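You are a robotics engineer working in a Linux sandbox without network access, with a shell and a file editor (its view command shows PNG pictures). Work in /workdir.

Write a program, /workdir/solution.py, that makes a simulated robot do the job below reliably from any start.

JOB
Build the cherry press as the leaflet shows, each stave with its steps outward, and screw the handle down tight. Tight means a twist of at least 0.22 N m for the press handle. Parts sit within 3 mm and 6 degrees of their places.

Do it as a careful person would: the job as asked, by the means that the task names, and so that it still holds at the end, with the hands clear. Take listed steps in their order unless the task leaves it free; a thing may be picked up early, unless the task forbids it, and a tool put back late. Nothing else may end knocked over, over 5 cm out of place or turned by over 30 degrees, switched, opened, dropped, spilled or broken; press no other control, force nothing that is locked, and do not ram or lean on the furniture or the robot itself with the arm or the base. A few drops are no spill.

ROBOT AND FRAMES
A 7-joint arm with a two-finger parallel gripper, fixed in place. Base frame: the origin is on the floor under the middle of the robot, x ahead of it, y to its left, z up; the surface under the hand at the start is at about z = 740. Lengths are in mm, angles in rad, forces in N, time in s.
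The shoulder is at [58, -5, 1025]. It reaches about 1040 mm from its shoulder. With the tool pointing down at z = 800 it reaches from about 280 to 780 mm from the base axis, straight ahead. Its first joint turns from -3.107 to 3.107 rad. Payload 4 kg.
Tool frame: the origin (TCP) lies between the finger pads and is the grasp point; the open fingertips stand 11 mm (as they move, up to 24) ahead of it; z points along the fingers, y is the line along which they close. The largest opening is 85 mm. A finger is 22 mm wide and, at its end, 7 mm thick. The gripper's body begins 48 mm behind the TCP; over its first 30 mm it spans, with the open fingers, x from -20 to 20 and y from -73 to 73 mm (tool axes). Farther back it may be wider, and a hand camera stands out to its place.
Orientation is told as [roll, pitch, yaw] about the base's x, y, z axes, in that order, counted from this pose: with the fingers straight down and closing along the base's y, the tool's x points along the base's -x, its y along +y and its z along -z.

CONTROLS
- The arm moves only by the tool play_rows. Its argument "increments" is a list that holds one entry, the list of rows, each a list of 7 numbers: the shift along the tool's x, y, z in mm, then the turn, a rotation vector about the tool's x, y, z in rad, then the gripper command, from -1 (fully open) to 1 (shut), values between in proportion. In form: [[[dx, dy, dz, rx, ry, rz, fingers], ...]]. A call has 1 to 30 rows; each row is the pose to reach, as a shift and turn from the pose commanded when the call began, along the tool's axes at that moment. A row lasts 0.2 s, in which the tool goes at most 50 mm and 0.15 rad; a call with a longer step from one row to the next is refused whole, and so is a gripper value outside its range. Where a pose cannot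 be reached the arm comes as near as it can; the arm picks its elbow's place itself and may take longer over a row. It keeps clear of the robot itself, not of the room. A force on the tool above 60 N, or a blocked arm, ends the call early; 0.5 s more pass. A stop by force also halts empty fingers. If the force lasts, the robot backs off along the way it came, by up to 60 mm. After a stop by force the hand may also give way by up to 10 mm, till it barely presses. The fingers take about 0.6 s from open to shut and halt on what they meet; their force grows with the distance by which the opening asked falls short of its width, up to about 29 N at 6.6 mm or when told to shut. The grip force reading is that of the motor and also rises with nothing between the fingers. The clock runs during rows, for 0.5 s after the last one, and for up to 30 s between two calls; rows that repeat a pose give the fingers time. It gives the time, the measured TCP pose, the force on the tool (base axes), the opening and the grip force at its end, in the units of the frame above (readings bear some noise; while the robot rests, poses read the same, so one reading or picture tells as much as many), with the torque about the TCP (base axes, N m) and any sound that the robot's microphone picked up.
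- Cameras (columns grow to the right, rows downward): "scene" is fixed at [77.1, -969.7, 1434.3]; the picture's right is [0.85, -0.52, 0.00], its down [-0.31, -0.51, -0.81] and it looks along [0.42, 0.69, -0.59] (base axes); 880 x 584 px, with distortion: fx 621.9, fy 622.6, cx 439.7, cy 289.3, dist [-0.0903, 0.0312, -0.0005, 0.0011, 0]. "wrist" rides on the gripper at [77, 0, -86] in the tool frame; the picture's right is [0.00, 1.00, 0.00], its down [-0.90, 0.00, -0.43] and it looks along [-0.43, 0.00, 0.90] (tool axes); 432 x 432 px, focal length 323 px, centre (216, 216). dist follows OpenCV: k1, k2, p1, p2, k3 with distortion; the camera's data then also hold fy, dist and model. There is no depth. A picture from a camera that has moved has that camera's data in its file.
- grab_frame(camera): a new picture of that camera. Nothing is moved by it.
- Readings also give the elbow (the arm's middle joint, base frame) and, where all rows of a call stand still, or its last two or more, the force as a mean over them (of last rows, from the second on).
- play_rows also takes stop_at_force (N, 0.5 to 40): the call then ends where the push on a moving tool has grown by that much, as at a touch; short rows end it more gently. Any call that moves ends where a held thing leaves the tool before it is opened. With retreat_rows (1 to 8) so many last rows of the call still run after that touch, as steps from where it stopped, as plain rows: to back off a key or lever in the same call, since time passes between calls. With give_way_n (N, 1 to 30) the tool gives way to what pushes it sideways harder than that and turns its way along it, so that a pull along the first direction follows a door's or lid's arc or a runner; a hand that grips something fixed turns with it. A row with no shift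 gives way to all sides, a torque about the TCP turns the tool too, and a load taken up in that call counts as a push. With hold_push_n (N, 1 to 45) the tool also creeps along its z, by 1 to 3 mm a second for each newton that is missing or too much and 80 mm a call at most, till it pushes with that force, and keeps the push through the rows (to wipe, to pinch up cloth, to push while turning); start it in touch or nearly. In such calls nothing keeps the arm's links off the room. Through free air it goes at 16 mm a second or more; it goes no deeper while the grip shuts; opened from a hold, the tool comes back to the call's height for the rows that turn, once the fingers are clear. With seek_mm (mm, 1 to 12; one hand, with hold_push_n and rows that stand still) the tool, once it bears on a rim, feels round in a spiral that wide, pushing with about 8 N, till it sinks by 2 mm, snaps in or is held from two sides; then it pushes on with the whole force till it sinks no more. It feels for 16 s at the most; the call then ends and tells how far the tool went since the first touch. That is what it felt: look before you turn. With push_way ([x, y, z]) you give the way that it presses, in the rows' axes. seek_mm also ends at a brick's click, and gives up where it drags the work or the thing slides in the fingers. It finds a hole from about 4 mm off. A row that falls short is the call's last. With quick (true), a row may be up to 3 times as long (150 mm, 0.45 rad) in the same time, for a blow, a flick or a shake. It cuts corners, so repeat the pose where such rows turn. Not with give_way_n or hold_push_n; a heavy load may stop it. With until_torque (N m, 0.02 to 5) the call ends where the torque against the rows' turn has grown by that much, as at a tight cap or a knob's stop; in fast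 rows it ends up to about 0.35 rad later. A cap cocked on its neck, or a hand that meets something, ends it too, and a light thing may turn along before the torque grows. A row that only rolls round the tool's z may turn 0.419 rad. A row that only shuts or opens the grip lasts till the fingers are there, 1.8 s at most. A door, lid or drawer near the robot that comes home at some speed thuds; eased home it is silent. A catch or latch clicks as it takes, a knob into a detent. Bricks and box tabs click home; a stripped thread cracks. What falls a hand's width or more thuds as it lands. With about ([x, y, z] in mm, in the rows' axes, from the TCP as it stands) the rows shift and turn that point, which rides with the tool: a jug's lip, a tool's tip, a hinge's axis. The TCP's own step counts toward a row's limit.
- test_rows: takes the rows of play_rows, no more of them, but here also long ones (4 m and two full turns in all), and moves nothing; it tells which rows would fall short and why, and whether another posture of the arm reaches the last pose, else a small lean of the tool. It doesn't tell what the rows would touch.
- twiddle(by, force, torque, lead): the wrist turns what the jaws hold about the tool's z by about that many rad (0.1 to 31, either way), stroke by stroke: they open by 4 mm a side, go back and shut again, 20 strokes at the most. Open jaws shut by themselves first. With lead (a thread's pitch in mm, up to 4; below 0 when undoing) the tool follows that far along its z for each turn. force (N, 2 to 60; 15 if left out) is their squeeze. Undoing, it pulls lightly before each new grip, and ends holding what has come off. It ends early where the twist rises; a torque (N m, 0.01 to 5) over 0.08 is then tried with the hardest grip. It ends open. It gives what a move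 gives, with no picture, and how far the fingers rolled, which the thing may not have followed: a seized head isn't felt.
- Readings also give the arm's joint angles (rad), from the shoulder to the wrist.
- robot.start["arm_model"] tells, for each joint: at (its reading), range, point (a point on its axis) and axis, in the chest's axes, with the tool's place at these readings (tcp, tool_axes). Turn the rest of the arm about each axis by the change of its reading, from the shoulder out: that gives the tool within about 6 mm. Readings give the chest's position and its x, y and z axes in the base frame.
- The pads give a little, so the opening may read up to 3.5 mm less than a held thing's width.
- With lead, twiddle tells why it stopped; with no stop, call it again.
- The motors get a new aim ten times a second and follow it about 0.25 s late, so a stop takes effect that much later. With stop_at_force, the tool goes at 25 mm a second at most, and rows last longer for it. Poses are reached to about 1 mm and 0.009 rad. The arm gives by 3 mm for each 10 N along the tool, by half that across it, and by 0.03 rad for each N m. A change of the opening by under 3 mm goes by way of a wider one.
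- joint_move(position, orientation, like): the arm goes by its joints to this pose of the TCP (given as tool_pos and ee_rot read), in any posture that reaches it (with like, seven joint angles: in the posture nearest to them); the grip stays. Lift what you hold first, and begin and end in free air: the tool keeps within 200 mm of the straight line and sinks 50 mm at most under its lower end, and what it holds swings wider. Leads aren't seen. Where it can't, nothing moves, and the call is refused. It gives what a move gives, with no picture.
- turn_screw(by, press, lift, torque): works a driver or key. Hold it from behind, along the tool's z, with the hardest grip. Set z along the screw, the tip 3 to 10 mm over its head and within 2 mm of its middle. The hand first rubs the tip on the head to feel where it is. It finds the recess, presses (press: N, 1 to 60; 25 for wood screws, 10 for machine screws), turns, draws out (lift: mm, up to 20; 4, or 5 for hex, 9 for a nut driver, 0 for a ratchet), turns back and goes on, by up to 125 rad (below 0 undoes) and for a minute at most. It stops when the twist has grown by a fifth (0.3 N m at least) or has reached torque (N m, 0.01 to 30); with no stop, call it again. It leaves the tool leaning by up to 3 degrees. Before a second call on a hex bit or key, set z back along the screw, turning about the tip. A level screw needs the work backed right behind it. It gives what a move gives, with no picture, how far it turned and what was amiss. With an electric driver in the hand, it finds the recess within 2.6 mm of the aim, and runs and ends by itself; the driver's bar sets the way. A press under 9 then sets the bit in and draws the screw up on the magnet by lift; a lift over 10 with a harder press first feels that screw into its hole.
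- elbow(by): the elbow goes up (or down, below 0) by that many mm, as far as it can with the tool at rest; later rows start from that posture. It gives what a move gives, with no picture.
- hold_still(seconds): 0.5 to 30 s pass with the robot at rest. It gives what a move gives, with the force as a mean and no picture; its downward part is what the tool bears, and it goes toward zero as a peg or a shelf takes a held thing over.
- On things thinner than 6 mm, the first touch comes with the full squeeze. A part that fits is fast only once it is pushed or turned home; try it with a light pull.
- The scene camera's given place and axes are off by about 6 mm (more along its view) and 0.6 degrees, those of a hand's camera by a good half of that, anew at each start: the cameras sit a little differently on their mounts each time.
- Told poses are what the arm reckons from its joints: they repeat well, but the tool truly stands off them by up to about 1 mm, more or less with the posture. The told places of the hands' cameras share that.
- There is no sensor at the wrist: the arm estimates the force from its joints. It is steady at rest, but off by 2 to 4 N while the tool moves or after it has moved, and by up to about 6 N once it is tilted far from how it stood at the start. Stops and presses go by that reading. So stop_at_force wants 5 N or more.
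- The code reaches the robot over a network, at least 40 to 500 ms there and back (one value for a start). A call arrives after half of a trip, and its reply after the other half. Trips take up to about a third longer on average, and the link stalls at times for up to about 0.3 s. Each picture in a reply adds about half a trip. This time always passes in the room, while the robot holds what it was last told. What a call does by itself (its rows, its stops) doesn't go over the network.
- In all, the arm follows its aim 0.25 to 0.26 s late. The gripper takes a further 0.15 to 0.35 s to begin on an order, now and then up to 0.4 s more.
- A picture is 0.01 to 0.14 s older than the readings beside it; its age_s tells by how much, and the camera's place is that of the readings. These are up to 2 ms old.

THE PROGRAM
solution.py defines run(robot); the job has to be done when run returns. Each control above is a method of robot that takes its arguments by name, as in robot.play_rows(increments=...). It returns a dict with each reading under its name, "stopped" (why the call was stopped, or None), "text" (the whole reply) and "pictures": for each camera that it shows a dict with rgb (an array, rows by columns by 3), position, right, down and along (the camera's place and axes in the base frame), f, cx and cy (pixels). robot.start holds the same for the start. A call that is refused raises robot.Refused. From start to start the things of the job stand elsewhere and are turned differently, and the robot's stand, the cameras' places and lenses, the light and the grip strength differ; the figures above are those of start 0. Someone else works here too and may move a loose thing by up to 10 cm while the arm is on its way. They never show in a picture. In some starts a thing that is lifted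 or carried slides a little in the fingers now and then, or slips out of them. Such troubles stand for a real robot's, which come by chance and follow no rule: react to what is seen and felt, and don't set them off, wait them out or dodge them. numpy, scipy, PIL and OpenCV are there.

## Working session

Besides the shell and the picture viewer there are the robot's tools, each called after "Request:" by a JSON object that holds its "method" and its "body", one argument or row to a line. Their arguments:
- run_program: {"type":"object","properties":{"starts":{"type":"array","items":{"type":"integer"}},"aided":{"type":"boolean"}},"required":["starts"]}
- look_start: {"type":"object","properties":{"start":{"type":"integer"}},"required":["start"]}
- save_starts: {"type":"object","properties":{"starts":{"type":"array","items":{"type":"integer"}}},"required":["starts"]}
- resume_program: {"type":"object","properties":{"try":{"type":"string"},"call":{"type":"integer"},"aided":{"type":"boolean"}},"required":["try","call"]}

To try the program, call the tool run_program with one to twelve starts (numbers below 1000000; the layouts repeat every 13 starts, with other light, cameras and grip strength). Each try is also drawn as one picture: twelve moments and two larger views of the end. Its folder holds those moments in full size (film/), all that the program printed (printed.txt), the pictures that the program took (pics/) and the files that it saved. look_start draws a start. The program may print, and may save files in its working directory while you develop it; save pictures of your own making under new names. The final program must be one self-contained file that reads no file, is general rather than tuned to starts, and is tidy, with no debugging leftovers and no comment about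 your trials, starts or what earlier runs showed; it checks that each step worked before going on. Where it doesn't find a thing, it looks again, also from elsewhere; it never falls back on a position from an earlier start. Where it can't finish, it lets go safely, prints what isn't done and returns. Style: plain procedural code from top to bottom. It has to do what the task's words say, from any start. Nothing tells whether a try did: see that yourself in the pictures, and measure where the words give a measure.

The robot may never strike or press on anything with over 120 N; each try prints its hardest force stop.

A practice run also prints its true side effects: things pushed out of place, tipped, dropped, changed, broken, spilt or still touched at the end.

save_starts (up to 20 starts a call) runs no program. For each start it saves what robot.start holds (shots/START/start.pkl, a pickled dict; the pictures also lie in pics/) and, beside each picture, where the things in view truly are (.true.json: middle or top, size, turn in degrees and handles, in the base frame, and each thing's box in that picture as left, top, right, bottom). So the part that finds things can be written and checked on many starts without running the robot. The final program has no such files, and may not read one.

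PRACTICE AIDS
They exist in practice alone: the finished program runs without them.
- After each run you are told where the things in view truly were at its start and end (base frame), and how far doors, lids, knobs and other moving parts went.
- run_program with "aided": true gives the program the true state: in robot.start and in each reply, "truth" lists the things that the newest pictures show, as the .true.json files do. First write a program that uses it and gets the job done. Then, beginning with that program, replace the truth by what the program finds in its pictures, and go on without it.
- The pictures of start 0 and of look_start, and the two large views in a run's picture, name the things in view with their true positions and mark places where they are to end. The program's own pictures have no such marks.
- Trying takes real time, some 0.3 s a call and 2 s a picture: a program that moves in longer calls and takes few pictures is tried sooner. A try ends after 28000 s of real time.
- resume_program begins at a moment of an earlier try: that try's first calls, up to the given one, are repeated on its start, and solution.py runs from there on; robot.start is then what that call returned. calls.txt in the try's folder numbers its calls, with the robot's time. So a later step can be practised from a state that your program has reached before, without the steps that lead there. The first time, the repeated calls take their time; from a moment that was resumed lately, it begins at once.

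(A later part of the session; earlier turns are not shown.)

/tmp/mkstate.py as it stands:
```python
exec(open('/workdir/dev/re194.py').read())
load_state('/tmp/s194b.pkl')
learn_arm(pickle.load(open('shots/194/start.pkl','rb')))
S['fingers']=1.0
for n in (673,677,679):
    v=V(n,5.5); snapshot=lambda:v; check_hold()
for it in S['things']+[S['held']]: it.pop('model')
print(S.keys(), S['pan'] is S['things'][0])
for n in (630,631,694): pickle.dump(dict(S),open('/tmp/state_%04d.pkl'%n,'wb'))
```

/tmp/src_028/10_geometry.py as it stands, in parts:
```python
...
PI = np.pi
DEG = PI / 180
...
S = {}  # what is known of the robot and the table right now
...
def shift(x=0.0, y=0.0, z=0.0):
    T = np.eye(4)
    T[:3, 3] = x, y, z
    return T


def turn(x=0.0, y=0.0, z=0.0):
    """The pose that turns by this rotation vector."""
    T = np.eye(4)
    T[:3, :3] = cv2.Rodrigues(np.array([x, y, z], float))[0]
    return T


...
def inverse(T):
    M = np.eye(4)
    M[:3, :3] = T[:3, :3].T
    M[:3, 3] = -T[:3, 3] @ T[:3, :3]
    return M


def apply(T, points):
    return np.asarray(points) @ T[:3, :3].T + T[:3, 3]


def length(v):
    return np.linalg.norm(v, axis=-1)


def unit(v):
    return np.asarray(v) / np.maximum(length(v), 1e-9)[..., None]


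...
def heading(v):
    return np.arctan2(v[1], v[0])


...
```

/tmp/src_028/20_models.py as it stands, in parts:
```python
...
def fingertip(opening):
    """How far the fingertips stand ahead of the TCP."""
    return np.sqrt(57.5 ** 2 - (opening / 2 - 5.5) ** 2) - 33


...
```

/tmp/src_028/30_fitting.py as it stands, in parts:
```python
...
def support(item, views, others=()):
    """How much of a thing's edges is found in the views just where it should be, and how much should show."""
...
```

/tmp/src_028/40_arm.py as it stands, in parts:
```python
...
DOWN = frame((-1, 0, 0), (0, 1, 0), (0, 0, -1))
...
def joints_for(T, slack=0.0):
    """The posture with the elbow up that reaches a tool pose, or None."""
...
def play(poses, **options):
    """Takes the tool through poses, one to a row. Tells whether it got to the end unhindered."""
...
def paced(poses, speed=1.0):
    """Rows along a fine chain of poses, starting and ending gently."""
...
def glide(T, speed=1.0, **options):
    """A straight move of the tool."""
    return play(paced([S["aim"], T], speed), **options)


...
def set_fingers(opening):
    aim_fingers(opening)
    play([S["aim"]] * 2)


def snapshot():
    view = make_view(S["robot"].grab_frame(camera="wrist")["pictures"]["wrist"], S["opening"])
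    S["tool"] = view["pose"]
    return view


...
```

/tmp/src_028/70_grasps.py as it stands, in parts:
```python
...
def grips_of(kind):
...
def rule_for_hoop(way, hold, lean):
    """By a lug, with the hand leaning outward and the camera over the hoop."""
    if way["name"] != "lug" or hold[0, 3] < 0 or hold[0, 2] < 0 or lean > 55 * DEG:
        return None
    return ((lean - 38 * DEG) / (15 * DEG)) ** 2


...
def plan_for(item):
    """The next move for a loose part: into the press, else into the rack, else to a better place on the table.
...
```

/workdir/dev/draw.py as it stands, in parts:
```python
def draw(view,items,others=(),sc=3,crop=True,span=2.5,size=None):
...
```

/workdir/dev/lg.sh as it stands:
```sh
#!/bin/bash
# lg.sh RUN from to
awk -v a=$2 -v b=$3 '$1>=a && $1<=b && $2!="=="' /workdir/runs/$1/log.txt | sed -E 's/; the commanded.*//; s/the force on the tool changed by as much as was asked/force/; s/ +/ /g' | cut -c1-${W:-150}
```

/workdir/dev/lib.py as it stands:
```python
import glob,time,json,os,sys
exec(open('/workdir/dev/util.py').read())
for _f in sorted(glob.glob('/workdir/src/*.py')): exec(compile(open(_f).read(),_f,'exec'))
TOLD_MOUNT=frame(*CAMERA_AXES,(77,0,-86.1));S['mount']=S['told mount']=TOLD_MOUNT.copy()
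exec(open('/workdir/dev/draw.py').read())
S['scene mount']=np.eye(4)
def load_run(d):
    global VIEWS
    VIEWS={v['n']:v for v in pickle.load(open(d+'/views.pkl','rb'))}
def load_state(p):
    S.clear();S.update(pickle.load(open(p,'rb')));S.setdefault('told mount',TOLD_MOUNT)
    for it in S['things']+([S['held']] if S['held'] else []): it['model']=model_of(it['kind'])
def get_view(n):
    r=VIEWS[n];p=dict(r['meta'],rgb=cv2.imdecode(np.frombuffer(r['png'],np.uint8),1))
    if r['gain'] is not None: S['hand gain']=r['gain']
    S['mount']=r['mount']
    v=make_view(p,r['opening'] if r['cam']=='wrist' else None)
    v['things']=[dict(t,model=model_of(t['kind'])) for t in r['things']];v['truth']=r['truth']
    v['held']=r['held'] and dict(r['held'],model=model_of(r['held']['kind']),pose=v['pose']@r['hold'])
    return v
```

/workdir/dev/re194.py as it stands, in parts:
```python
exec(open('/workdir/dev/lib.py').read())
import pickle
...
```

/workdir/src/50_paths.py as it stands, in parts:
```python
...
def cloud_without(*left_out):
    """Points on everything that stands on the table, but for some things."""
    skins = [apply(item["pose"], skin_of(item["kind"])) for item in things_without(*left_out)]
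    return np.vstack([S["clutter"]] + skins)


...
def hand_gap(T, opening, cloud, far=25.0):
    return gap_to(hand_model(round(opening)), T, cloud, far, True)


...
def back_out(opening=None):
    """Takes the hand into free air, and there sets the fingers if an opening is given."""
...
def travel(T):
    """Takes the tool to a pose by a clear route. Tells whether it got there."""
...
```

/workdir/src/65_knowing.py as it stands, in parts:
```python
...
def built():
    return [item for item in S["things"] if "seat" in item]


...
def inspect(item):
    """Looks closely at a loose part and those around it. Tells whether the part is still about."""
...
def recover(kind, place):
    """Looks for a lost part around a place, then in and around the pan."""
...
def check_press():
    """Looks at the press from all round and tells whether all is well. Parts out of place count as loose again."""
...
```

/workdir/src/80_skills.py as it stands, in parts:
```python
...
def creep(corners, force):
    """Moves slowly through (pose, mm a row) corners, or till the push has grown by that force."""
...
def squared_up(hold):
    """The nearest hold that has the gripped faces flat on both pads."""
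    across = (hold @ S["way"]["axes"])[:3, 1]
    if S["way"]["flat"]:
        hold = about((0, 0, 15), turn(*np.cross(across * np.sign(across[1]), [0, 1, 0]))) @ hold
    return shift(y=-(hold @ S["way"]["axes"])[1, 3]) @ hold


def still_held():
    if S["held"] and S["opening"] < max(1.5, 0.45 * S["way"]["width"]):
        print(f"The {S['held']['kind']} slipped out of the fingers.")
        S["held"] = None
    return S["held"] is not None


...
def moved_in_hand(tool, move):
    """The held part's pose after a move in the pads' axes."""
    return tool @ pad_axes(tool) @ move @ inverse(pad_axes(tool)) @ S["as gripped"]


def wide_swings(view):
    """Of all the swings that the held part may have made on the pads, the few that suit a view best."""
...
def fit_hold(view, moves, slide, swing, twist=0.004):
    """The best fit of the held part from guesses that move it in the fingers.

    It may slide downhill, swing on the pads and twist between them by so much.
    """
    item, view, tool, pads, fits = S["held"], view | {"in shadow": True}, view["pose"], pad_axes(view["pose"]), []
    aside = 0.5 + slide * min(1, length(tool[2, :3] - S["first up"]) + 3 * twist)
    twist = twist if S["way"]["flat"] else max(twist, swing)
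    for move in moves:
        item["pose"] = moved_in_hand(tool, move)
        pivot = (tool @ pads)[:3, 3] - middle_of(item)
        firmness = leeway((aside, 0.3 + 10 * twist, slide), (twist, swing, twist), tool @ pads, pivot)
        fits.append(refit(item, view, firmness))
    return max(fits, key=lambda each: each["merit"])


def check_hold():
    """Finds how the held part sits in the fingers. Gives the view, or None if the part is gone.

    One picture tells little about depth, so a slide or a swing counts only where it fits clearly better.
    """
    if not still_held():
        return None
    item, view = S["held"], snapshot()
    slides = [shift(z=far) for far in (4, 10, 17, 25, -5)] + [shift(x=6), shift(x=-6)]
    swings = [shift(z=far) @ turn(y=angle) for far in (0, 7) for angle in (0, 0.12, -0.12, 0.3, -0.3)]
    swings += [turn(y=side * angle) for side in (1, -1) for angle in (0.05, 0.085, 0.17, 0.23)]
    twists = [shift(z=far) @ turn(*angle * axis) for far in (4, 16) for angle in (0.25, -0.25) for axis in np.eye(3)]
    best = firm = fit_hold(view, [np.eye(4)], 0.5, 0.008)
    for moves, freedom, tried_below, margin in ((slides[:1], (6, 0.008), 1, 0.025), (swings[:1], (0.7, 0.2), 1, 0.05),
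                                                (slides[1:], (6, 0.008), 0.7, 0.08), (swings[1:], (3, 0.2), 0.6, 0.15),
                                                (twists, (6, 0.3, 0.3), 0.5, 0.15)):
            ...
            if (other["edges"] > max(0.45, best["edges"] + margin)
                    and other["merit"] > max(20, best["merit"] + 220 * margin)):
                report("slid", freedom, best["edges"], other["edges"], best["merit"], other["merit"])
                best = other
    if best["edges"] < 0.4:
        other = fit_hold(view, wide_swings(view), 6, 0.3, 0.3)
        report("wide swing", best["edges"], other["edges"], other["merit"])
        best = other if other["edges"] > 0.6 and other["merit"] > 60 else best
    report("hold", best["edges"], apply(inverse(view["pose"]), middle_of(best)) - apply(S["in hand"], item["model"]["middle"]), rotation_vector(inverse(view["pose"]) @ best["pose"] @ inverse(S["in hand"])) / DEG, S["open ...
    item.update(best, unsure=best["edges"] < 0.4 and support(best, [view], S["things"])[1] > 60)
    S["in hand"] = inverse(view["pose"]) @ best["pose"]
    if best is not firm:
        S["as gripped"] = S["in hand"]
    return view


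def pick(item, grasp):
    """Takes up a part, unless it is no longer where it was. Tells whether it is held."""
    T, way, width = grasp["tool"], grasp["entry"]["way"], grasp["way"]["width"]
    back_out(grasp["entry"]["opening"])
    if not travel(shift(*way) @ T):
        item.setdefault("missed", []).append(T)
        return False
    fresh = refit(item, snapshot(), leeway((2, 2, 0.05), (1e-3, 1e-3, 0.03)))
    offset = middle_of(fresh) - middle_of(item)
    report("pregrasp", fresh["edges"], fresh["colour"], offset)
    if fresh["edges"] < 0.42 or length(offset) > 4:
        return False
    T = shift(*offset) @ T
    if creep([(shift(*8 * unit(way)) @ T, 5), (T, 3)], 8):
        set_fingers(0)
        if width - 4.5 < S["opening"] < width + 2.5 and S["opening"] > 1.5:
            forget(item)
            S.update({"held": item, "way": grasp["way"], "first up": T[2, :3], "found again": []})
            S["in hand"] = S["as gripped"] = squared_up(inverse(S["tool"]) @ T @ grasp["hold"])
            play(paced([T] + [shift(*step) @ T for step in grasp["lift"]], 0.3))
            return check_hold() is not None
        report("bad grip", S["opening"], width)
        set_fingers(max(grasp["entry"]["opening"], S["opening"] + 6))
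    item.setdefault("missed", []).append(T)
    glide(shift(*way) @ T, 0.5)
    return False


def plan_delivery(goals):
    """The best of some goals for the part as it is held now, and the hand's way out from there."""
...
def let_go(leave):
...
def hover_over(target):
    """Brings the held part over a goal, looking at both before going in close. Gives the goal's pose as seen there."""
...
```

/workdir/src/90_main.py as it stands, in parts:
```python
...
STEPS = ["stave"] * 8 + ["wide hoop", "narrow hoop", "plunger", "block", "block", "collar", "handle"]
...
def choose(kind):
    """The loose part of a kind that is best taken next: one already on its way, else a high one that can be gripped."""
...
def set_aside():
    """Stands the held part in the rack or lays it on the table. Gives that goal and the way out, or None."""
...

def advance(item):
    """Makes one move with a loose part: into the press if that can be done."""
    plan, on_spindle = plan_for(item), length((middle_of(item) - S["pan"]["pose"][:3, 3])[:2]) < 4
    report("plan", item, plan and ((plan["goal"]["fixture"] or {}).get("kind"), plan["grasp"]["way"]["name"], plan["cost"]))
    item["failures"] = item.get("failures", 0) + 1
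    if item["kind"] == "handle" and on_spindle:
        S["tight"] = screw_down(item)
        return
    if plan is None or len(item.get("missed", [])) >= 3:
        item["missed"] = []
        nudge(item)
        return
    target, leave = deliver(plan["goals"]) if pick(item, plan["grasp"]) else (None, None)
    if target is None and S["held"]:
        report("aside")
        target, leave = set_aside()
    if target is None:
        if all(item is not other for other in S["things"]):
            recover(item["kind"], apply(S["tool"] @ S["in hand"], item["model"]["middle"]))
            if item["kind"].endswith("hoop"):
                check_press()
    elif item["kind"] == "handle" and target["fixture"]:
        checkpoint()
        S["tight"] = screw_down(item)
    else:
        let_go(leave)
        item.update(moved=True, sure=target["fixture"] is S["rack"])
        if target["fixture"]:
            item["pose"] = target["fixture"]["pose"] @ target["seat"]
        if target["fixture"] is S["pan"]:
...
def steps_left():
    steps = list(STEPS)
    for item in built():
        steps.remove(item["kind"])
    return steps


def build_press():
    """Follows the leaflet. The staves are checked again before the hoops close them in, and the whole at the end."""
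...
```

```bash
cd /workdir
cat > /tmp/f.py <<'E'
exec(open('/workdir/dev/lib.py').read())
def report(*w): print('    ',*[np.round(x,2) if isinstance(x,(float,np.ndarray,np.floating)) else (x['kind'] if isinstance(x,dict) else x) for x in w])
def redo(run,ns):
    load_run('runs/'+run); load_state(sorted(glob.glob(f'runs/{run}/state_*'))[-1])
    for n in ns:
        v=get_view(n); it=v['held']
        if not it: continue
        hold=VIEWS[n]['hold']
        way=min(grips_of(it['kind']),key=lambda w:abs(w['width']-v['opening'])+30*(1-abs((hold@w['axes'])[1,1]))+length(apply(hold@w['axes'],w['face'])-(0,0,15)).min())
        S.update({'held':it,'things':v['things'],'way':way,'in hand':hold,'as gripped':hold,'opening':v['opening'],'first up':v['pose'][2,:3]})
        globals()['snapshot']=lambda:v
        print(run,n,it['kind'],way['name']);check_hold(); print('      seen/due',np.round(support(it,[v],S['things'])),it['unsure'])
        ims.append(cv2.resize(draw(v,[it],S['things'],sc=1,crop=False)[...,::-1],(300,300),interpolation=cv2.INTER_AREA))
ims=[]
L=[l.split() for l in open('runs/033_start194/log.txt') if 'TRIAL' in l]
redo('033_start194',[int(w[0]) for w in L if w[6]=='34'][::4])
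L=[l.split() for l in open('runs/032_start194/log.txt') if 'TRIAL' in l]
redo('032_start194',[int(w[0]) for w in L if float(w[-1])<.55][::9])
redo('031_start194',[655]);redo('017_start121',[335]);redo('017_start126',[332]);redo('017_start127',[799,803]);redo('018_start137',[231,234]);redo('022_start152',[761,763]);redo('028_start187',[750]);redo('018_start138',[862,888])
while len(ims)%6: ims.append(ims[0]*0)
cv2.imwrite('v/a.png',np.vstack([np.hstack(ims[k:k+6]) for k in range(0,len(ims),6)]))
E
python3 - <<'E'
def sub(f,a,b):
    s=open(f).read(); assert s.count(a)==1,(f,a,s.count(a)); open(f,'w').write(s.replace(a,b))
K='src/80_skills.py';M='src/90_main.py';G='src/70_grasps.py'
s=open(K).read()
a=s.index('def check_hold():');b=s.index('    report("hold"')
s=s[:a]+'''def fits_better(other, best, margin):
    """Tells whether a fit is good in itself and better than another by a clear margin."""
    good = other["merit"] > 20 and other["edges"] > 0.45 or other["kind"].endswith("hoop") and other["edges"] > 0.75
    return good and other["edges"] > best["edges"] + margin and other["merit"] > best["merit"] + 220 * margin


def check_hold():
    """Finds how the held part sits in the fingers. Gives the view, or None if the part is gone.

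    One picture tells little about depth, so a slide or a swing counts only where it fits clearly better.
    """
    if not still_held():
        return None
    item, view = S["held"], snapshot()
    slides = [shift(z=far) for far in (4, 10, 17, 25, -5)] + [shift(x=6), shift(x=-6)]
    swings = [shift(z=far) @ turn(y=angle) for far in (0, 7) for angle in (0, 0.12, -0.12, 0.3, -0.3)]
    swings += [turn(y=side * angle) for side in (1, -1) for angle in (0.05, 0.085, 0.17, 0.23)]
    twists = [shift(z=far) @ turn(*angle * axis) for far in (4, 16) for angle in (0.25, -0.25) for axis in np.eye(3)]
    best = firm = fit_hold(view, [np.eye(4)], 0.5, 0.008)
    for moves, freedom, tried_below, margin in ((slides[:1], (6, 0.008), 1, 0.025), (swings[:1], (0.7, 0.2), 1, 0.05),
                                                (slides[1:], (6, 0.008), 0.7, 0.08), (swings[1:], (3, 0.2), 0.6, 0.15),
                                                (twists, (6, 0.3, 0.3), 0.5, 0.15), (None, (6, 0.3, 0.3), 0.4, 0.35)):
        if best["edges"] < tried_below:
            other = fit_hold(view, moves or wide_swings(view), *freedom)
            if fits_better(other, best, margin):
                report("slid", freedom, margin, best["edges"], other["edges"], best["merit"], other["merit"])
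                best = other
'''+s[b:]
open(K,'w').write(s)
sub(K,'''    if creep([(shift(*8 * unit(way)) @ T, 5), (T, 3)], 8):
        set_fingers(0)
        if width''','''    if creep([(shift(*8 * unit(way)) @ T, 5), (T, 3)], 8):
        pose = T @ grasp["hold"]
        if grasp["way"]["name"] == "lug":
            pose = snug_up(pose, grasp["way"])
        set_fingers(0)
        if width''')
sub(K,'''squared_up(inverse(S["tool"]) @ T @ grasp["hold"])
            play(paced([T] + [shift(*step) @ T for step in grasp["lift"]], 0.3))''','''squared_up(inverse(S["tool"]) @ pose)
            play(paced([S["aim"]] + [shift(*step) @ S["aim"] for step in grasp["lift"]], 0.3))''')
sub(K,'''def pick(item, grasp):''','''def snug_up(pose, way):
    """Sets the open pads deep on a hoop's lug and right against its wall, where they best keep it from swinging.

    Gives the hoop's pose after that slight push.
    """
    axes = pose @ way["axes"]
    tips = apply(inverse(axes) @ S["aim"], [(side, 0, fingertip(way["width"])) for side in (-11, 11)])
    gap, inward = tips[:, 0].min() - (way["face"][:, 0].min() - 0.5), -axes[:3, 0]
    creep([(shift(*1.8 * inward - 1.3 * axes[:3, 2] * np.sign(axes[2, 2])) @ S["aim"], 1.5)], 8)
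    return shift(*max(0, 1.8 - gap) * inward) @ pose


def pick(item, grasp):''')
sub(G,'''    """By a lug, with the hand leaning outward and the camera over the hoop."""''','''    """By a lug, with the camera over the hoop and the hand leaning outward, but not far: that weakens the hold."""''')
sub(G,'((lean - 38 * DEG) / (15 * DEG)) ** 2','((lean - 31 * DEG) / (11 * DEG)) ** 2')
sub(M,'''            if item["kind"].endswith("hoop"):
                check_press()
''','')
sub(M,'''            advance(item)
''','''            advance(item)
            if kind.endswith("hoop") and "seat" not in item:
                check_press()
''')
E
python3 /tmp/f.py 2>&1 | cut -c1-150
```

```text
033_start194 82 wide hoop lug
     slid (3, 0.2) 0.15 0.31 0.85 -406.07 -19.69
     hold 0.85 [-10.1    0.06  12.05] [ -0.09 -10.84  -0.04] 6.8
      seen/due [398. 476.] False
033_start194 170 wide hoop lug
     slid (3, 0.2) 0.15 0.27 0.83 -455.88 -7.26
     hold 0.83 [-7.29 -0.03 11.65] [ -0.06 -10.52  -0.06] 6.8
      seen/due [363. 430.] False
033_start194 258 wide hoop lug
     slid (3, 0.2) 0.15 0.22 0.85 -477.61 -39.28
     hold 0.85 [-9.25  0.01 12.82] [ -0.01 -12.08  -0.  ] 6.8
      seen/due [394. 465.] False
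033_start194 346 wide hoop lug
     slid (3, 0.2) 0.15 0.33 0.85 -382.52 -8.63
     hold 0.85 [-10.42   0.22  12.2 ] [ -0.12 -10.4   -0.01] 6.8
      seen/due [398. 473.] False
032_start194 73 wide hoop lug
     slid (6, 0.008) 0.08 0.49 0.87 -295.85 10.2
     hold 0.87 [-4.11  0.05  4.05] [-0.05 -3.36 -0.03] 6.8
      seen/due [420. 486.] False
032_start194 261 wide hoop lug
     slid (6, 0.008) 0.02 0.5 0.8 -221.19 11.35
     hold 0.8 [-3.57  0.26  4.77] [-0.25 -3.08 -0.04] 6.8
      seen/due [313. 407.] False
032_start194 341 wide hoop lug
     slid (6, 0.008) 0.08 0.47 0.8 -232.75 -1.02
     hold 0.8 [-3.06  0.18  5.11] [-0.18 -3.41 -0.06] 6.8
      seen/due [342. 426.] False
031_start194 655 wide hoop lug
     slid (3, 0.2) 0.15 0.35 0.83 -358.18 -20.59
     hold 0.83 [-6.44  0.01  9.02] [ 0.03 -7.99  0.03] 6.8
      seen/due [387. 463.] False
017_start121 335 stave width
     hold 0.05 [-0.24 -0.17 -0.24] [-0.01 -0.01  0.02] 32.0
      seen/due [  5. 165.] True
017_start126 332 stave width
     hold 0.19 [-0.11  0.44  0.28] [-0.02  0.28 -0.03] 34.3
      seen/due [ 31. 186.] True
017_start127 799 stave middle
     hold 0.28 [ 0.13 -0.26  0.12] [-0.17 -0.06  0.02] 7.9
      seen/due [ 28. 126.] True
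017_start127 803 stave middle
     hold 0.36 [0.25 0.13 0.22] [-0.06 -0.15  0.05] 7.9
      seen/due [ 34. 128.] True
018_start137 231 stave width
     hold 0.15 [0.17 0.45 0.04] [-0.02 -0.04  0.01] 34.0
      seen/due [ 22. 166.] True
018_start137 234 stave width
     hold 0.08 [-0.    0.06 -0.04] [-0.01 -0.    0.02] 34.0
      seen/due [ 13. 166.] True
022_start152 761 wide hoop lug
     hold 0.33 [-0.53  0.   -0.56] [ 0.   -0.02 -0.  ] 6.9
      seen/due [ 9. 22.] False
022_start152 763 wide hoop lug
     hold 0.14 [0.02 0.01 0.04] [ 0.    0.01 -0.  ] 6.9
      seen/due [ 3. 22.] False
028_start187 750 handle bar
     hold 0.4 [0.45 0.18 0.13] [-0.02 -0.05  0.15] 10.3
      seen/due [33. 86.] True
018_start138 862 handle bar
     hold 0.14 [ 0.34 -0.2   0.24] [-0.08 -0.34 -0.12] 10.3
      seen/due [ 20. 138.] True
018_start138 888 handle bar
     hold 0.15 [ 0.24 -0.19  0.24] [-0.1  -0.15 -0.02] 10.3
      seen/due [ 20. 138.] True
```

View /workdir/v/a.png

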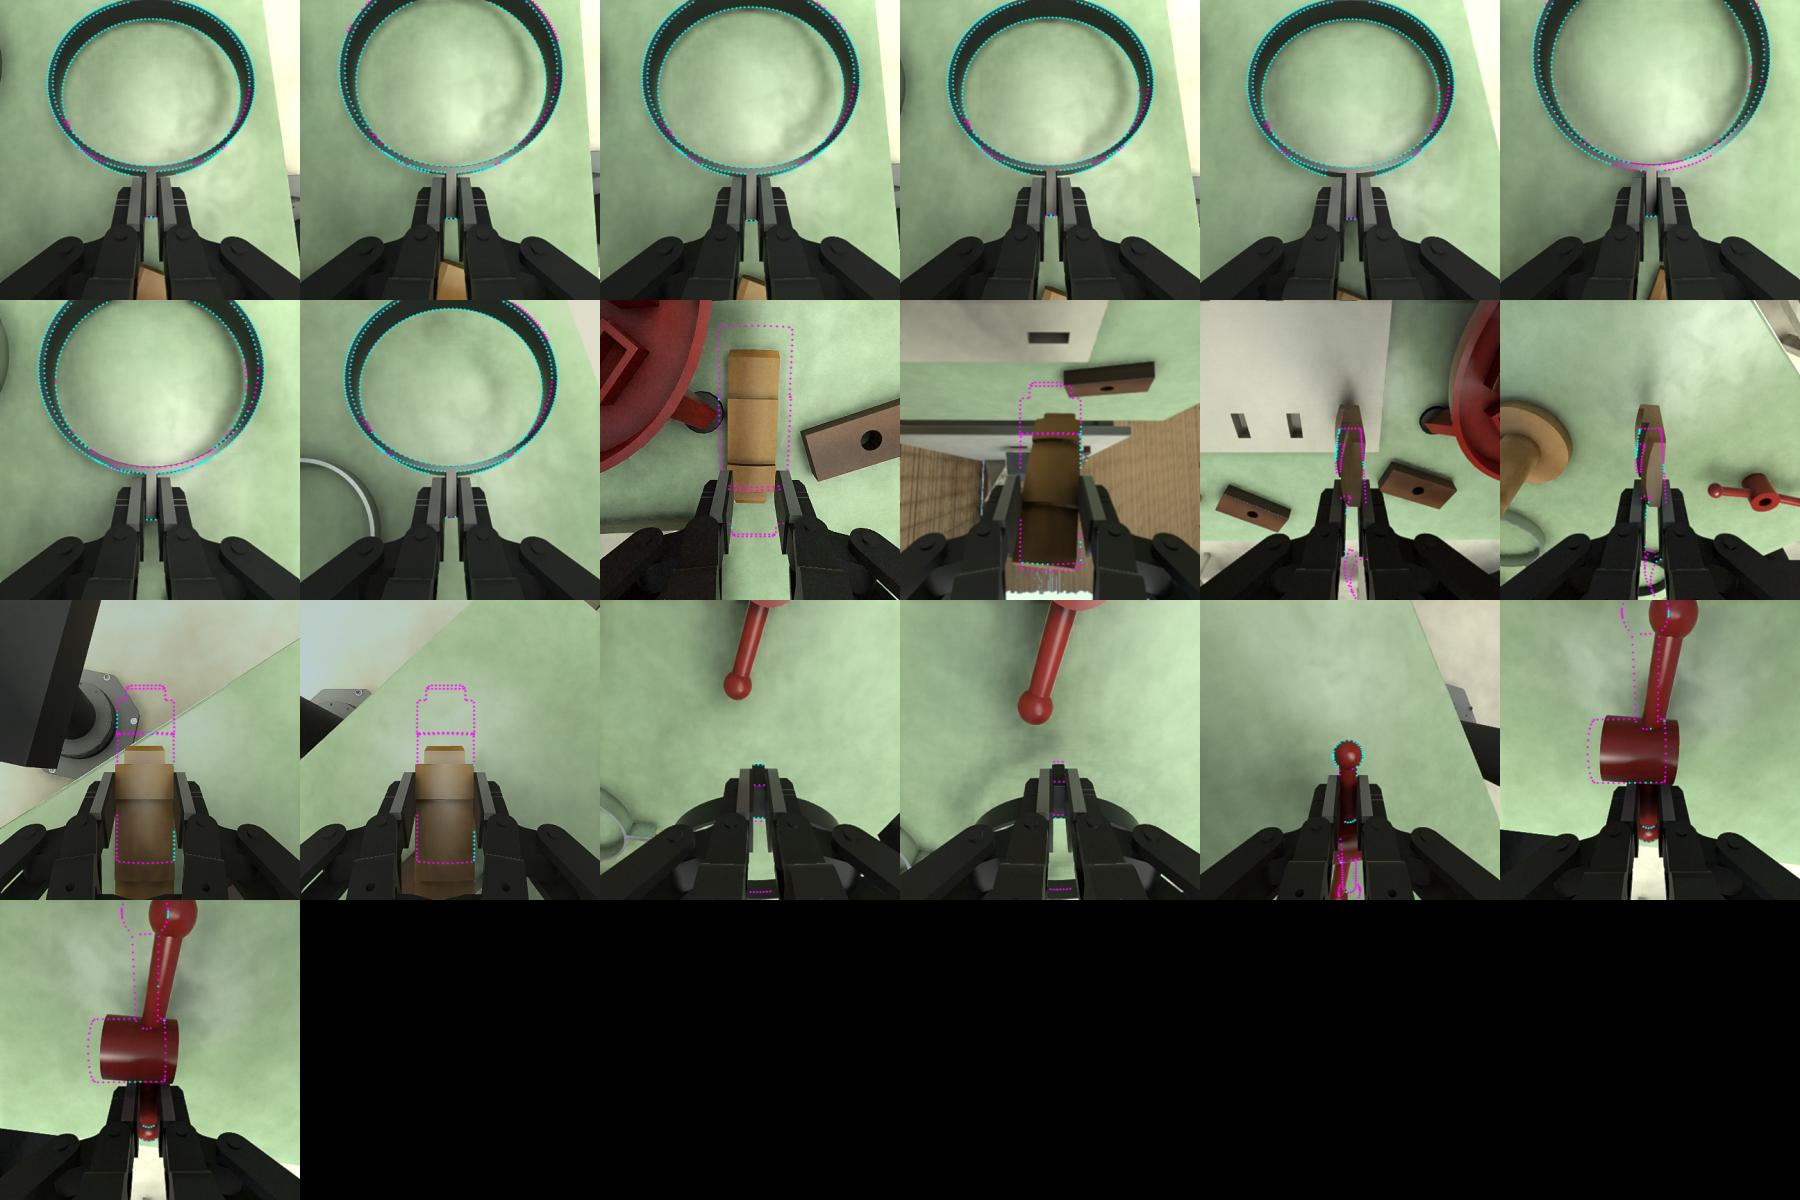

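```bash
cd /workdir; python3 - <<'E'
def sub(f,a,b):
    s=open(f).read(); assert s.count(a)==1,(f,a,s.count(a)); open(f,'w').write(s.replace(a,b))
K='src/80_skills.py'
sub(K,'''    gap, inward = tips[:, 0].min() - (way["face"][:, 0].min() - 0.5), -axes[:3, 0]
    creep([(shift(*1.8 * inward - 1.3 * axes[:3, 2] * np.sign(axes[2, 2])) @ S["aim"], 1.5)], 8)
    return shift(*max(0, 1.8 - gap) * inward) @ pose
''','''    gap, inward = tips[:, 0].min() - way["face"][:, 0].min(), -axes[:3, 0]
    creep([(shift(*1.8 * inward) @ shift(z=-1.3) @ S["aim"], 1.5)], 8)
    return shift(*max(0, 1.3 - gap) * inward) @ pose
''')
sub('/tmp/mkstate.py',"it.pop('model')","it.pop('model'); it.setdefault('edges',0.8); it.setdefault('merit',100); it.setdefault('colour',.8)")
E
python3 /tmp/mkstate.py >/dev/null
cat > dev/t6.py <<'E'
CAP = 3000
def _aside(item):
    if S['held']:
        t, l = set_aside()
        if t: let_go(l); item['moved'] = True
    if all(item is not o for o in S['things']): recover(item['kind'], apply(S["tool"] @ S["in hand"], item["model"]["middle"]))
def _knock(k, sign):
    st = built()[k]; top = apply(st['pose'], (0, 5, 100)); out = st['pose'][:3, 1]
    back_out(0)
    for lean in (20, 30, 10):
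        for spin in (PI, 0):
            T = shift(*top - sign * 17 * out) @ turn(z=heading(out)) @ turn(y=lean * DEG) @ turn(z=spin) @ DOWN @ shift(z=-fingertip(0))
            if joints_for(T) is not None and min(hand_gap(shift(*sign * f * out) @ T, 0, cloud_without(*built()), 9) for f in (0, 15, 30)) > 3 and travel(shift(z=25) @ T):
                creep([(T, 4)], 8); creep([(shift(*sign * 30 * out) @ T, 5)], 14); report('KNOCK', k, sign, S['reply']['force'], S['tool'][:3, 3] - T[:3, 3]); glide(shift(z=30) @ S['aim'], .4); return
def dev_main(robot):
    S['aim'] = S['tool']; check_hold(); _aside(S['held'])
    for k in range(5):
        item = choose('wide hoop'); inspect(item); plan = plan_for(item)
        report('CARRY', k, plan['cost'], np.arccos(-plan['grasp']['tool'][2, 2]) / DEG)
        if pick(item, plan['grasp']):
            t, l = plan_delivery(plan['goals'])
            if t: hover_over(t)
        _aside(item)
    report('PRESS', check_press())
    _knock(3, -1); _knock(6, -1); _knock(1, -1)
    back_out(50); report('PRESS', check_press())
    del STEPS[10:]
    build_press(); back_out(50); print(steps_left())
E
python3 dev/mk.py dev/t6.py /tmp/state_0631.pkl
```

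```text
(no output)
```

Request:
{"method": "resume_program", "body": {
  "try": "029_start194",
  "call": 631,
  "aided": true
}}

```text
start 194: the program ran to its end; ended at 2076 s after 440 calls; force stops 0; side effects: none; picture: runs/034_start194/film.png
truly, at the start (base frame, mm): cherry press pan middle [549.0, 393.0, 844.0], turned -49.0 degrees; oak stave middle [341.0, 797.0, 749.0], turned 150.0 degrees; oak stave middle [229.0, 392.0, 749.0], turned -117.0 degrees; oak stave middle [419.0, 471.0, 749.0], turned 135.0 degrees; oak stave middle [169.0, 700.0, 756.0], turned -64.0 degrees; oak stave middle [517.0, 701.0, 749.0], turned 117.0 degrees; oak stave middle [128.0, 644.0, 749.0], turned 152.0 degrees; oak stave middle [154.0, 461.0, 749.0], turned -40.0 degrees; oak stave middle [448.0, 227.0, 749.0], turned 111.0 degrees; wide hoop middle [582.0, 126.0, 748.0], turned -49.0 degrees; narrow hoop middle [731.0, 233.0, 748.0], turned 138.0 degrees; pressing plunger middle [915.0, 93.0, 790.0], turned 158.0 degrees; spacer block middle [307.0, 393.0, 748.0], turned -52.0 degrees; spacer block middle [140.0, 521.0, 748.0], turned 68.0 degrees; thrust collar middle [348.0, 278.0, 746.0], turned 72.0 degrees; press handle middle [780.0, -17.0, 756.0], turned -152.0 degrees
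truly, at the end (base frame, mm): cherry press pan middle [549.0, 393.0, 844.0], turned -49.0 degrees; oak stave middle [523.0, 445.0, 845.0], turned 41.0 degrees; oak stave middle [557.0, 345.0, 845.0], turned 177.0 degrees; oak stave middle [513.0, 404.0, 846.0], turned 86.0 degrees; oak stave middle [518.0, 364.0, 845.0], turned 132.0 degrees; oak stave middle [616.0, 398.0, 845.0], turned -94.0 degrees; oak stave middle [563.0, 459.0, 845.0], turned -4.0 degrees; oak stave middle [603.0, 440.0, 845.0], turned -49.0 degrees; oak stave middle [591.0, 367.0, 846.0], turned -139.0 degrees; wide hoop middle [684.0, 73.0, 748.0], turned -90.0 degrees; narrow hoop middle [731.0, 233.0, 748.0], turned 138.0 degrees; pressing plunger middle [915.0, 93.0, 790.0], turned 158.0 degrees; spacer block middle [307.0, 393.0, 748.0], turned -52.0 degrees; spacer block middle [140.0, 521.0, 748.0], turned 68.0 degrees; thrust collar middle [348.0, 278.0, 746.0], turned 72.0 degrees; press handle middle [780.0, -17.0, 756.0], turned -152.0 degrees
['stave', 'stave', 'wide hoop', 'narrow hoop']
calls 1071 real 718 cpu 297
```

```bash
cd /workdir; W=130 dev/lg.sh 034_start194 631 1900 | grep -v "check stave e0.[5-9].*True\|pregrasp\| rack \| fixture \| down -4" | head -170
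```

```text
633 hold 0.813 [ 0.5 -0. -1.4] [ 0. 0.8 -0. ] 6.8
637 hold 0.809 [-0.3 0. 0.6] [ 0.1 -0.8 0.1] 6.8
639 hold 0.797 [-0. -0. 0.] [-0. -0. -0.] 6.8
642 hold 0.806 [-0.2 0.2 0. ] [-0.3 0.1 -0.1] 7.2
642 above -0.234
651 CARRY 0 0.191 32
660 hold 0.807 [-1. 0.2 -0.6] [-0.1 -0. 0. ] 6.8
664 hold 0.825 [-0.2 -0.1 0.1] [-0. 0.2 -0.1] 6.8
666 hold 0.813 [-0.1 -0. 0.1] [ 0. -0.1 0. ] 6.8
670 hold 0.815 [ 0.2 0.1 -0. ] [ 0. -0.3 0.1] 6.8
672 hold 0.79 [-0. -0. 0.] [-0. 0. -0.] 6.8
675 hold 0.8 [-0.2 0.2 0.1] [-0.2 0.1 -0.1] 6.8
675 above 0.0407
684 CARRY 1 0.19 32
693 hold 0.805 [-0.9 0.2 0. ] [-0.1 -0.2 0. ] 6.8
697 hold 0.821 [-0.2 -0.1 0.1] [-0.1 0.3 -0.1] 6.8
699 hold 0.819 [-0.1 -0. 0.1] [ 0. -0.1 0. ] 6.8
703 hold 0.817 [ 0.2 0.1 -0. ] [ 0.1 -0.3 0.1] 6.8
705 hold 0.789 [ 0. -0. -0.] [-0. -0. -0.] 6.8
708 hold 0.814 [-0.4 0.2 0.2] [-0.3 -0. -0.1] 6.8
708 above -0.0838
717 CARRY 2 0.191 32
726 hold 0.802 [-0.7 0.2 -0.3] [-0.1 -0. 0. ] 6.8
730 hold 0.832 [-0.2 -0.1 0.1] [-0.1 0.3 -0.1] 6.8
732 hold 0.813 [-0.1 -0. 0.1] [-0. -0.1 -0. ] 6.8
736 hold 0.813 [ 0.2 0.1 -0. ] [ 0.1 -0.3 0.1] 6.8
738 hold 0.791 [-0. -0. 0.] [-0. 0. -0.] 6.8
741 hold 0.803 [-0.3 0.2 0.2] [-0.3 -0.1 -0.1] 6.8
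741 above -0.0179
750 CARRY 3 0.191 32
759 hold 0.81 [-1. 0.2 -0.3] [-0.1 -0.1 0. ] 6.8
763 hold 0.823 [-0.2 -0.1 0.1] [-0.1 0.2 -0.1] 6.8
765 hold 0.798 [-0. -0. 0.1] [ 0. -0. 0.] 6.8
769 hold 0.815 [ 0.1 0.1 -0. ] [ 0. -0.3 0. ] 6.8
771 hold 0.783 [-0. -0. -0.] [-0. -0. -0.] 6.8
774 hold 0.803 [-0.3 0.2 0.1] [-0.3 -0. -0.1] 6.8
774 above -0.0634
783 CARRY 4 0.191 32
792 hold 0.803 [-0.7 0.2 -0.1] [-0.1 -0.1 0. ] 6.8
796 hold 0.83 [-0.2 -0.1 0.1] [-0. 0.2 -0.1] 6.8
798 hold 0.808 [-0.1 -0. 0.1] [ 0. -0. -0.] 6.8
802 hold 0.818 [ 0.2 0.1 -0. ] [ 0.1 -0.3 0.1] 6.8
804 hold 0.793 [-0. -0. -0.] [-0. -0. -0.] 6.8
807 hold 0.802 [-0.2 0.2 0. ] [-0.2 0.1 -0.1] 6.8
807 above -0.0867
820 PRESS True
826 KNOCK 3 -1 [-5.8, -3.1, 1.0] [27.1 -1.4 0.5]
833 KNOCK 6 -1 [4.7, -3.9, 2.0] [-18.6 21.1 1.3]
844 check stave e0.22 at[503. 404. 844.] d[-10.2 -0. -1.9] tilt 1/12 272 [ 0.4 -0.5 -0.1] True
844 redo stave e0.80 at[502. 404. 844.] d[-10.5 0.4 -1.8] tilt 0/12
844 check stave e0.24 at[597. 359. 844.] d[ 5.7 -8.5 -1.7] tilt 1/12 237 [-0.4 0.3 0.1] True
844 redo stave e0.80 at[597. 358. 844.] d[ 6.1 -8.8 -1.8] tilt 0/12
844 PRESS False
848 again stave e0.25 at[510. 405. 832.] d[ -2.8 1.1 -13.7] tilt 2/12 None
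856 recover stave [502.5 404.4 844.2] None
865 recover stave [559.3 400.9 739.7] stave e0.56 at[513. 404. 845.] d[-0.4 0. -1.4] tilt 11/12
872 again stave e0.58 at[513. 404. 844.] d[-0.4 -0.5 -1.6] tilt 12/12 stave e0.48 at[517. 404. 851.] d[3.8 0.5 5.1] tilt 20/12
874 again stave e0.53 at[512. 404. 844.] d[-0.7 -0.2 -1.5] tilt 12/12 None
874 plan stave e0.53 at[512. 404. 844.] d[-0.7 -0.2 -1.5] tilt 12/12 None
874 push None
878 again stave e0.59 at[511. 403. 845.] d[-1.5 -0.6 -0.7] tilt 12/12 None
882 again stave e0.57 at[512. 403. 845.] d[-1.2 -0.6 -1.3] tilt 12/12 None
882 plan stave e0.57 at[512. 403. 845.] d[-1.2 -0.6 -1.3] tilt 12/12 None
882 push None
886 again stave e0.62 at[512. 404. 845.] d[-1. -0.1 -1.3] tilt 12/12 stave e0.44 at[512. 405. 854.] d[-0.7 0.5 7.8] tilt 16/12
889 again stave e0.60 at[512. 404. 845.] d[-1.1 -0. -1.3] tilt 12/12 None
889 plan stave e0.60 at[512. 404. 845.] d[-1.1 -0. -1.3] tilt 12/12 None
889 push None
894 again stave e0.52 at[512. 404. 844.] d[-1.4 0.4 -2. ] tilt 12/12 stave e0.43 at[511. 404. 844.] d[-2.2 0.4 -1.6] tilt 13/12
897 again stave e0.52 at[512. 404. 845.] d[-1.2 0.2 -1.2] tilt 12/12 stave e0.52 at[512. 404. 845.] d[-1.2 0.2 -1.2] tilt 12/12
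897 plan stave e0.52 at[512. 404. 845.] d[-1.2 0.2 -1.2] tilt 12/12 None
897 push None
902 again stave e0.27 at[593. 363. 839.] d[ 1.6 -3.7 -7. ] tilt 6/12 stave e0.54 at[591. 366. 845.] d[-0.3 -1. -0.9] tilt 12/12
904 again stave e0.53 at[591. 366. 845.] d[-0.3 -0.5 -1.2] tilt 12/12 stave e0.50 at[587. 370. 844.] d[-3.6 2.6 -2.2] tilt 7/12
904 plan stave e0.53 at[591. 366. 845.] d[-0.3 -0.5 -1.2] tilt 12/12 None
904 push None
910 again stave e0.62 at[512. 404. 845.] d[-1.3 -0.3 -1.4] tilt 12/12 stave e0.44 at[512. 404. 854.] d[-0.7 0.2 7.7] tilt 16/12
912 again stave e0.59 at[512. 404. 845.] d[-1.5 -0.2 -1.4] tilt 12/12 stave e0.59 at[511. 404. 845.] d[-1.5 -0.2 -1.4] tilt 12/12
912 plan stave e0.59 at[512. 404. 845.] d[-1.5 -0.2 -1.4] tilt 12/12 None
912 push None
918 again stave e0.56 at[591. 367. 845.] d[ 0.1 -0.5 -1.3] tilt 13/12 stave e0.56 at[591. 367. 845.] d[ 0.1 -0.5 -1.3] tilt 13/12
920 again stave e0.55 at[591. 366. 845.] d[-0.1 -0.6 -1.2] tilt 12/12 stave e0.55 at[591. 366. 845.] d[-0.1 -0.6 -1.2] tilt 12/12
920 plan stave e0.55 at[591. 366. 845.] d[-0.1 -0.6 -1.2] tilt 12/12 None
920 push None
925 again stave e0.55 at[511. 404. 845.] d[-1.6 0.1 -0.8] tilt 12/12 stave e0.51 at[516. 404. 838.] d[ 2.8 -0.3 -7.7] tilt 16/12
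928 again stave e0.57 at[512. 404. 845.] d[-1.3 0.1 -1.1] tilt 12/12 stave e0.48 at[517. 404. 844.] d[ 4.4 -0.3 -2.1] tilt 18/12
928 plan stave e0.57 at[512. 404. 845.] d[-1.3 0.1 -1.1] tilt 12/12 None
928 push None
932 again stave e0.53 at[591. 366. 844.] d[-0.2 -1. -1.7] tilt 13/12 stave e0.53 at[591. 366. 844.] d[-0.2 -1. -1.7] tilt 13/12
934 again stave e0.52 at[591. 366. 844.] d[-0.3 -0.7 -1.8] tilt 13/12 stave e0.52 at[591. 366. 844.] d[-0.3 -0.7 -1.8] tilt 13/12
934 plan stave e0.52 at[591. 366. 844.] d[-0.3 -0.7 -1.8] tilt 13/12 None
934 push None
939 again stave e0.58 at[512. 404. 845.] d[-1. 0.3 -0.9] tilt 12/12 None
942 again stave e0.60 at[512. 404. 845.] d[-0.9 0.3 -1. ] tilt 12/12 stave e0.58 at[512. 404. 845.] d[-1.1 0.3 -0.8] tilt 12/12
942 plan stave e0.60 at[512. 404. 845.] d[-0.9 0.3 -1. ] tilt 12/12 None
942 push None
948 again stave e0.53 at[591. 367. 845.] d[-0.1 -0.3 -1.2] tilt 12/12 stave e0.56 at[588. 371. 844.] d[-3.3 3.6 -1.9] tilt 18/12
952 again stave e0.57 at[591. 366. 845.] d[ 0.3 -0.5 -0.6] tilt 13/12 None
952 plan stave e0.57 at[591. 366. 845.] d[ 0.3 -0.5 -0.6] tilt 13/12 None
952 push None
957 again stave e0.57 at[511. 404. 846.] d[-1.8 0.2 -0.3] tilt 12/12 None
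960 again stave e0.58 at[512. 404. 845.] d[-1.4 0.1 -1. ] tilt 12/12 stave e0.44 at[513. 404. 850.] d[-0.4 0. 4.1] tilt 14/12
960 plan stave e0.58 at[512. 404. 845.] d[-1.4 0.1 -1. ] tilt 12/12 None
960 push None
966 again stave e0.54 at[591. 367. 844.] d[-0.2 -0.3 -2.2] tilt 13/12 None
969 again stave e0.54 at[591. 367. 844.] d[-0. -0.4 -1.7] tilt 13/12 stave e0.54 at[591. 367. 844.] d[-0.1 -0.4 -1.7] tilt 13/12
969 plan stave e0.54 at[591. 367. 844.] d[-0.1 -0.4 -1.7] tilt 13/12 None
969 push None
974 again stave e0.55 at[512. 404. 844.] d[-1. -0.4 -1.9] tilt 12/12 stave e0.44 at[518. 403. 844.] d[ 4.7 -0.6 -2.2] tilt 17/12
977 again stave e0.54 at[511. 404. 844.] d[-1.7 -0. -1.6] tilt 13/12 stave e0.54 at[511. 404. 844.] d[-1.6 -0. -1.6] tilt 13/12
977 plan stave e0.54 at[511. 404. 844.] d[-1.6 -0. -1.6] tilt 13/12 None
977 push None
982 again stave e0.53 at[591. 367. 845.] d[ 0.1 0.1 -1.4] tilt 12/12 None
984 again stave e0.54 at[591. 367. 845.] d[ 0.1 -0.4 -1.1] tilt 13/12 None
984 plan stave e0.54 at[591. 367. 845.] d[ 0.1 -0.4 -1.1] tilt 13/12 None
984 push None
990 again stave e0.62 at[512. 404. 845.] d[-1.1 -0. -1.2] tilt 12/12 stave e0.44 at[518. 404. 844.] d[ 4.8 -0.3 -1.7] tilt 18/12
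992 again stave e0.57 at[512. 404. 845.] d[-1.3 0.1 -1.3] tilt 12/12 stave e0.48 at[518. 404. 844.] d[ 4.6 -0.2 -2.2] tilt 17/12
992 plan stave e0.57 at[512. 404. 845.] d[-1.3 0.1 -1.3] tilt 12/12 None
992 push None
997 again stave e0.55 at[591. 366. 845.] d[-0.1 -0.5 -0.6] tilt 12/12 None
999 again stave e0.55 at[591. 367. 845.] d[-0. -0.4 -0.7] tilt 12/12 None
999 plan stave e0.55 at[591. 367. 845.] d[-0. -0.4 -0.7] tilt 12/12 None
999 push None
1005 again stave e0.61 at[512. 404. 845.] d[-0.9 -0. -1.2] tilt 12/12 stave e0.47 at[519. 403. 841.] d[ 6. -0.9 -4.9] tilt 23/12
1007 again stave e0.57 at[512. 404. 845.] d[-1. 0. -1.4] tilt 12/12 stave e0.48 at[518. 404. 844.] d[ 4.9 -0.4 -2.3] tilt 17/12
1007 plan stave e0.57 at[512. 404. 845.] d[-1. 0. -1.4] tilt 12/12 None
1007 push None
1012 again stave e0.57 at[590. 367. 845.] d[-0.5 -0.3 -0.8] tilt 12/12 stave e0.44 at[592. 366. 847.] d[ 0.8 -1.3 1.4] tilt 10/12
1014 again stave e0.57 at[591. 367. 845.] d[-0.5 -0.3 -0.8] tilt 12/12 stave e0.57 at[591. 367. 845.] d[-0.5 -0.3 -0.7] tilt 12/12
1014 plan stave e0.57 at[591. 367. 845.] d[-0.5 -0.3 -0.8] tilt 12/12 None
1014 push None
1048 recover stave [353. 593.2 748.9] stave e0.45 at[167. 551. 915.] d[-355.6 105.6 69.8] tilt 70/0
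1056 recover stave [559.3 400.9 739.7] stave e0.55 at[512. 404. 845.] d[-1.1 -0.1 -1.1] tilt 12/12
1061 again stave e0.52 at[512. 404. 844.] d[-1. 0.1 -1.7] tilt 12/12 None
1064 again stave e0.54 at[512. 404. 844.] d[-1.2 -0.1 -1.6] tilt 12/12 None
1064 plan stave e0.54 at[512. 404. 844.] d[-1.2 -0.1 -1.6] tilt 12/12 None
1064 push None
```

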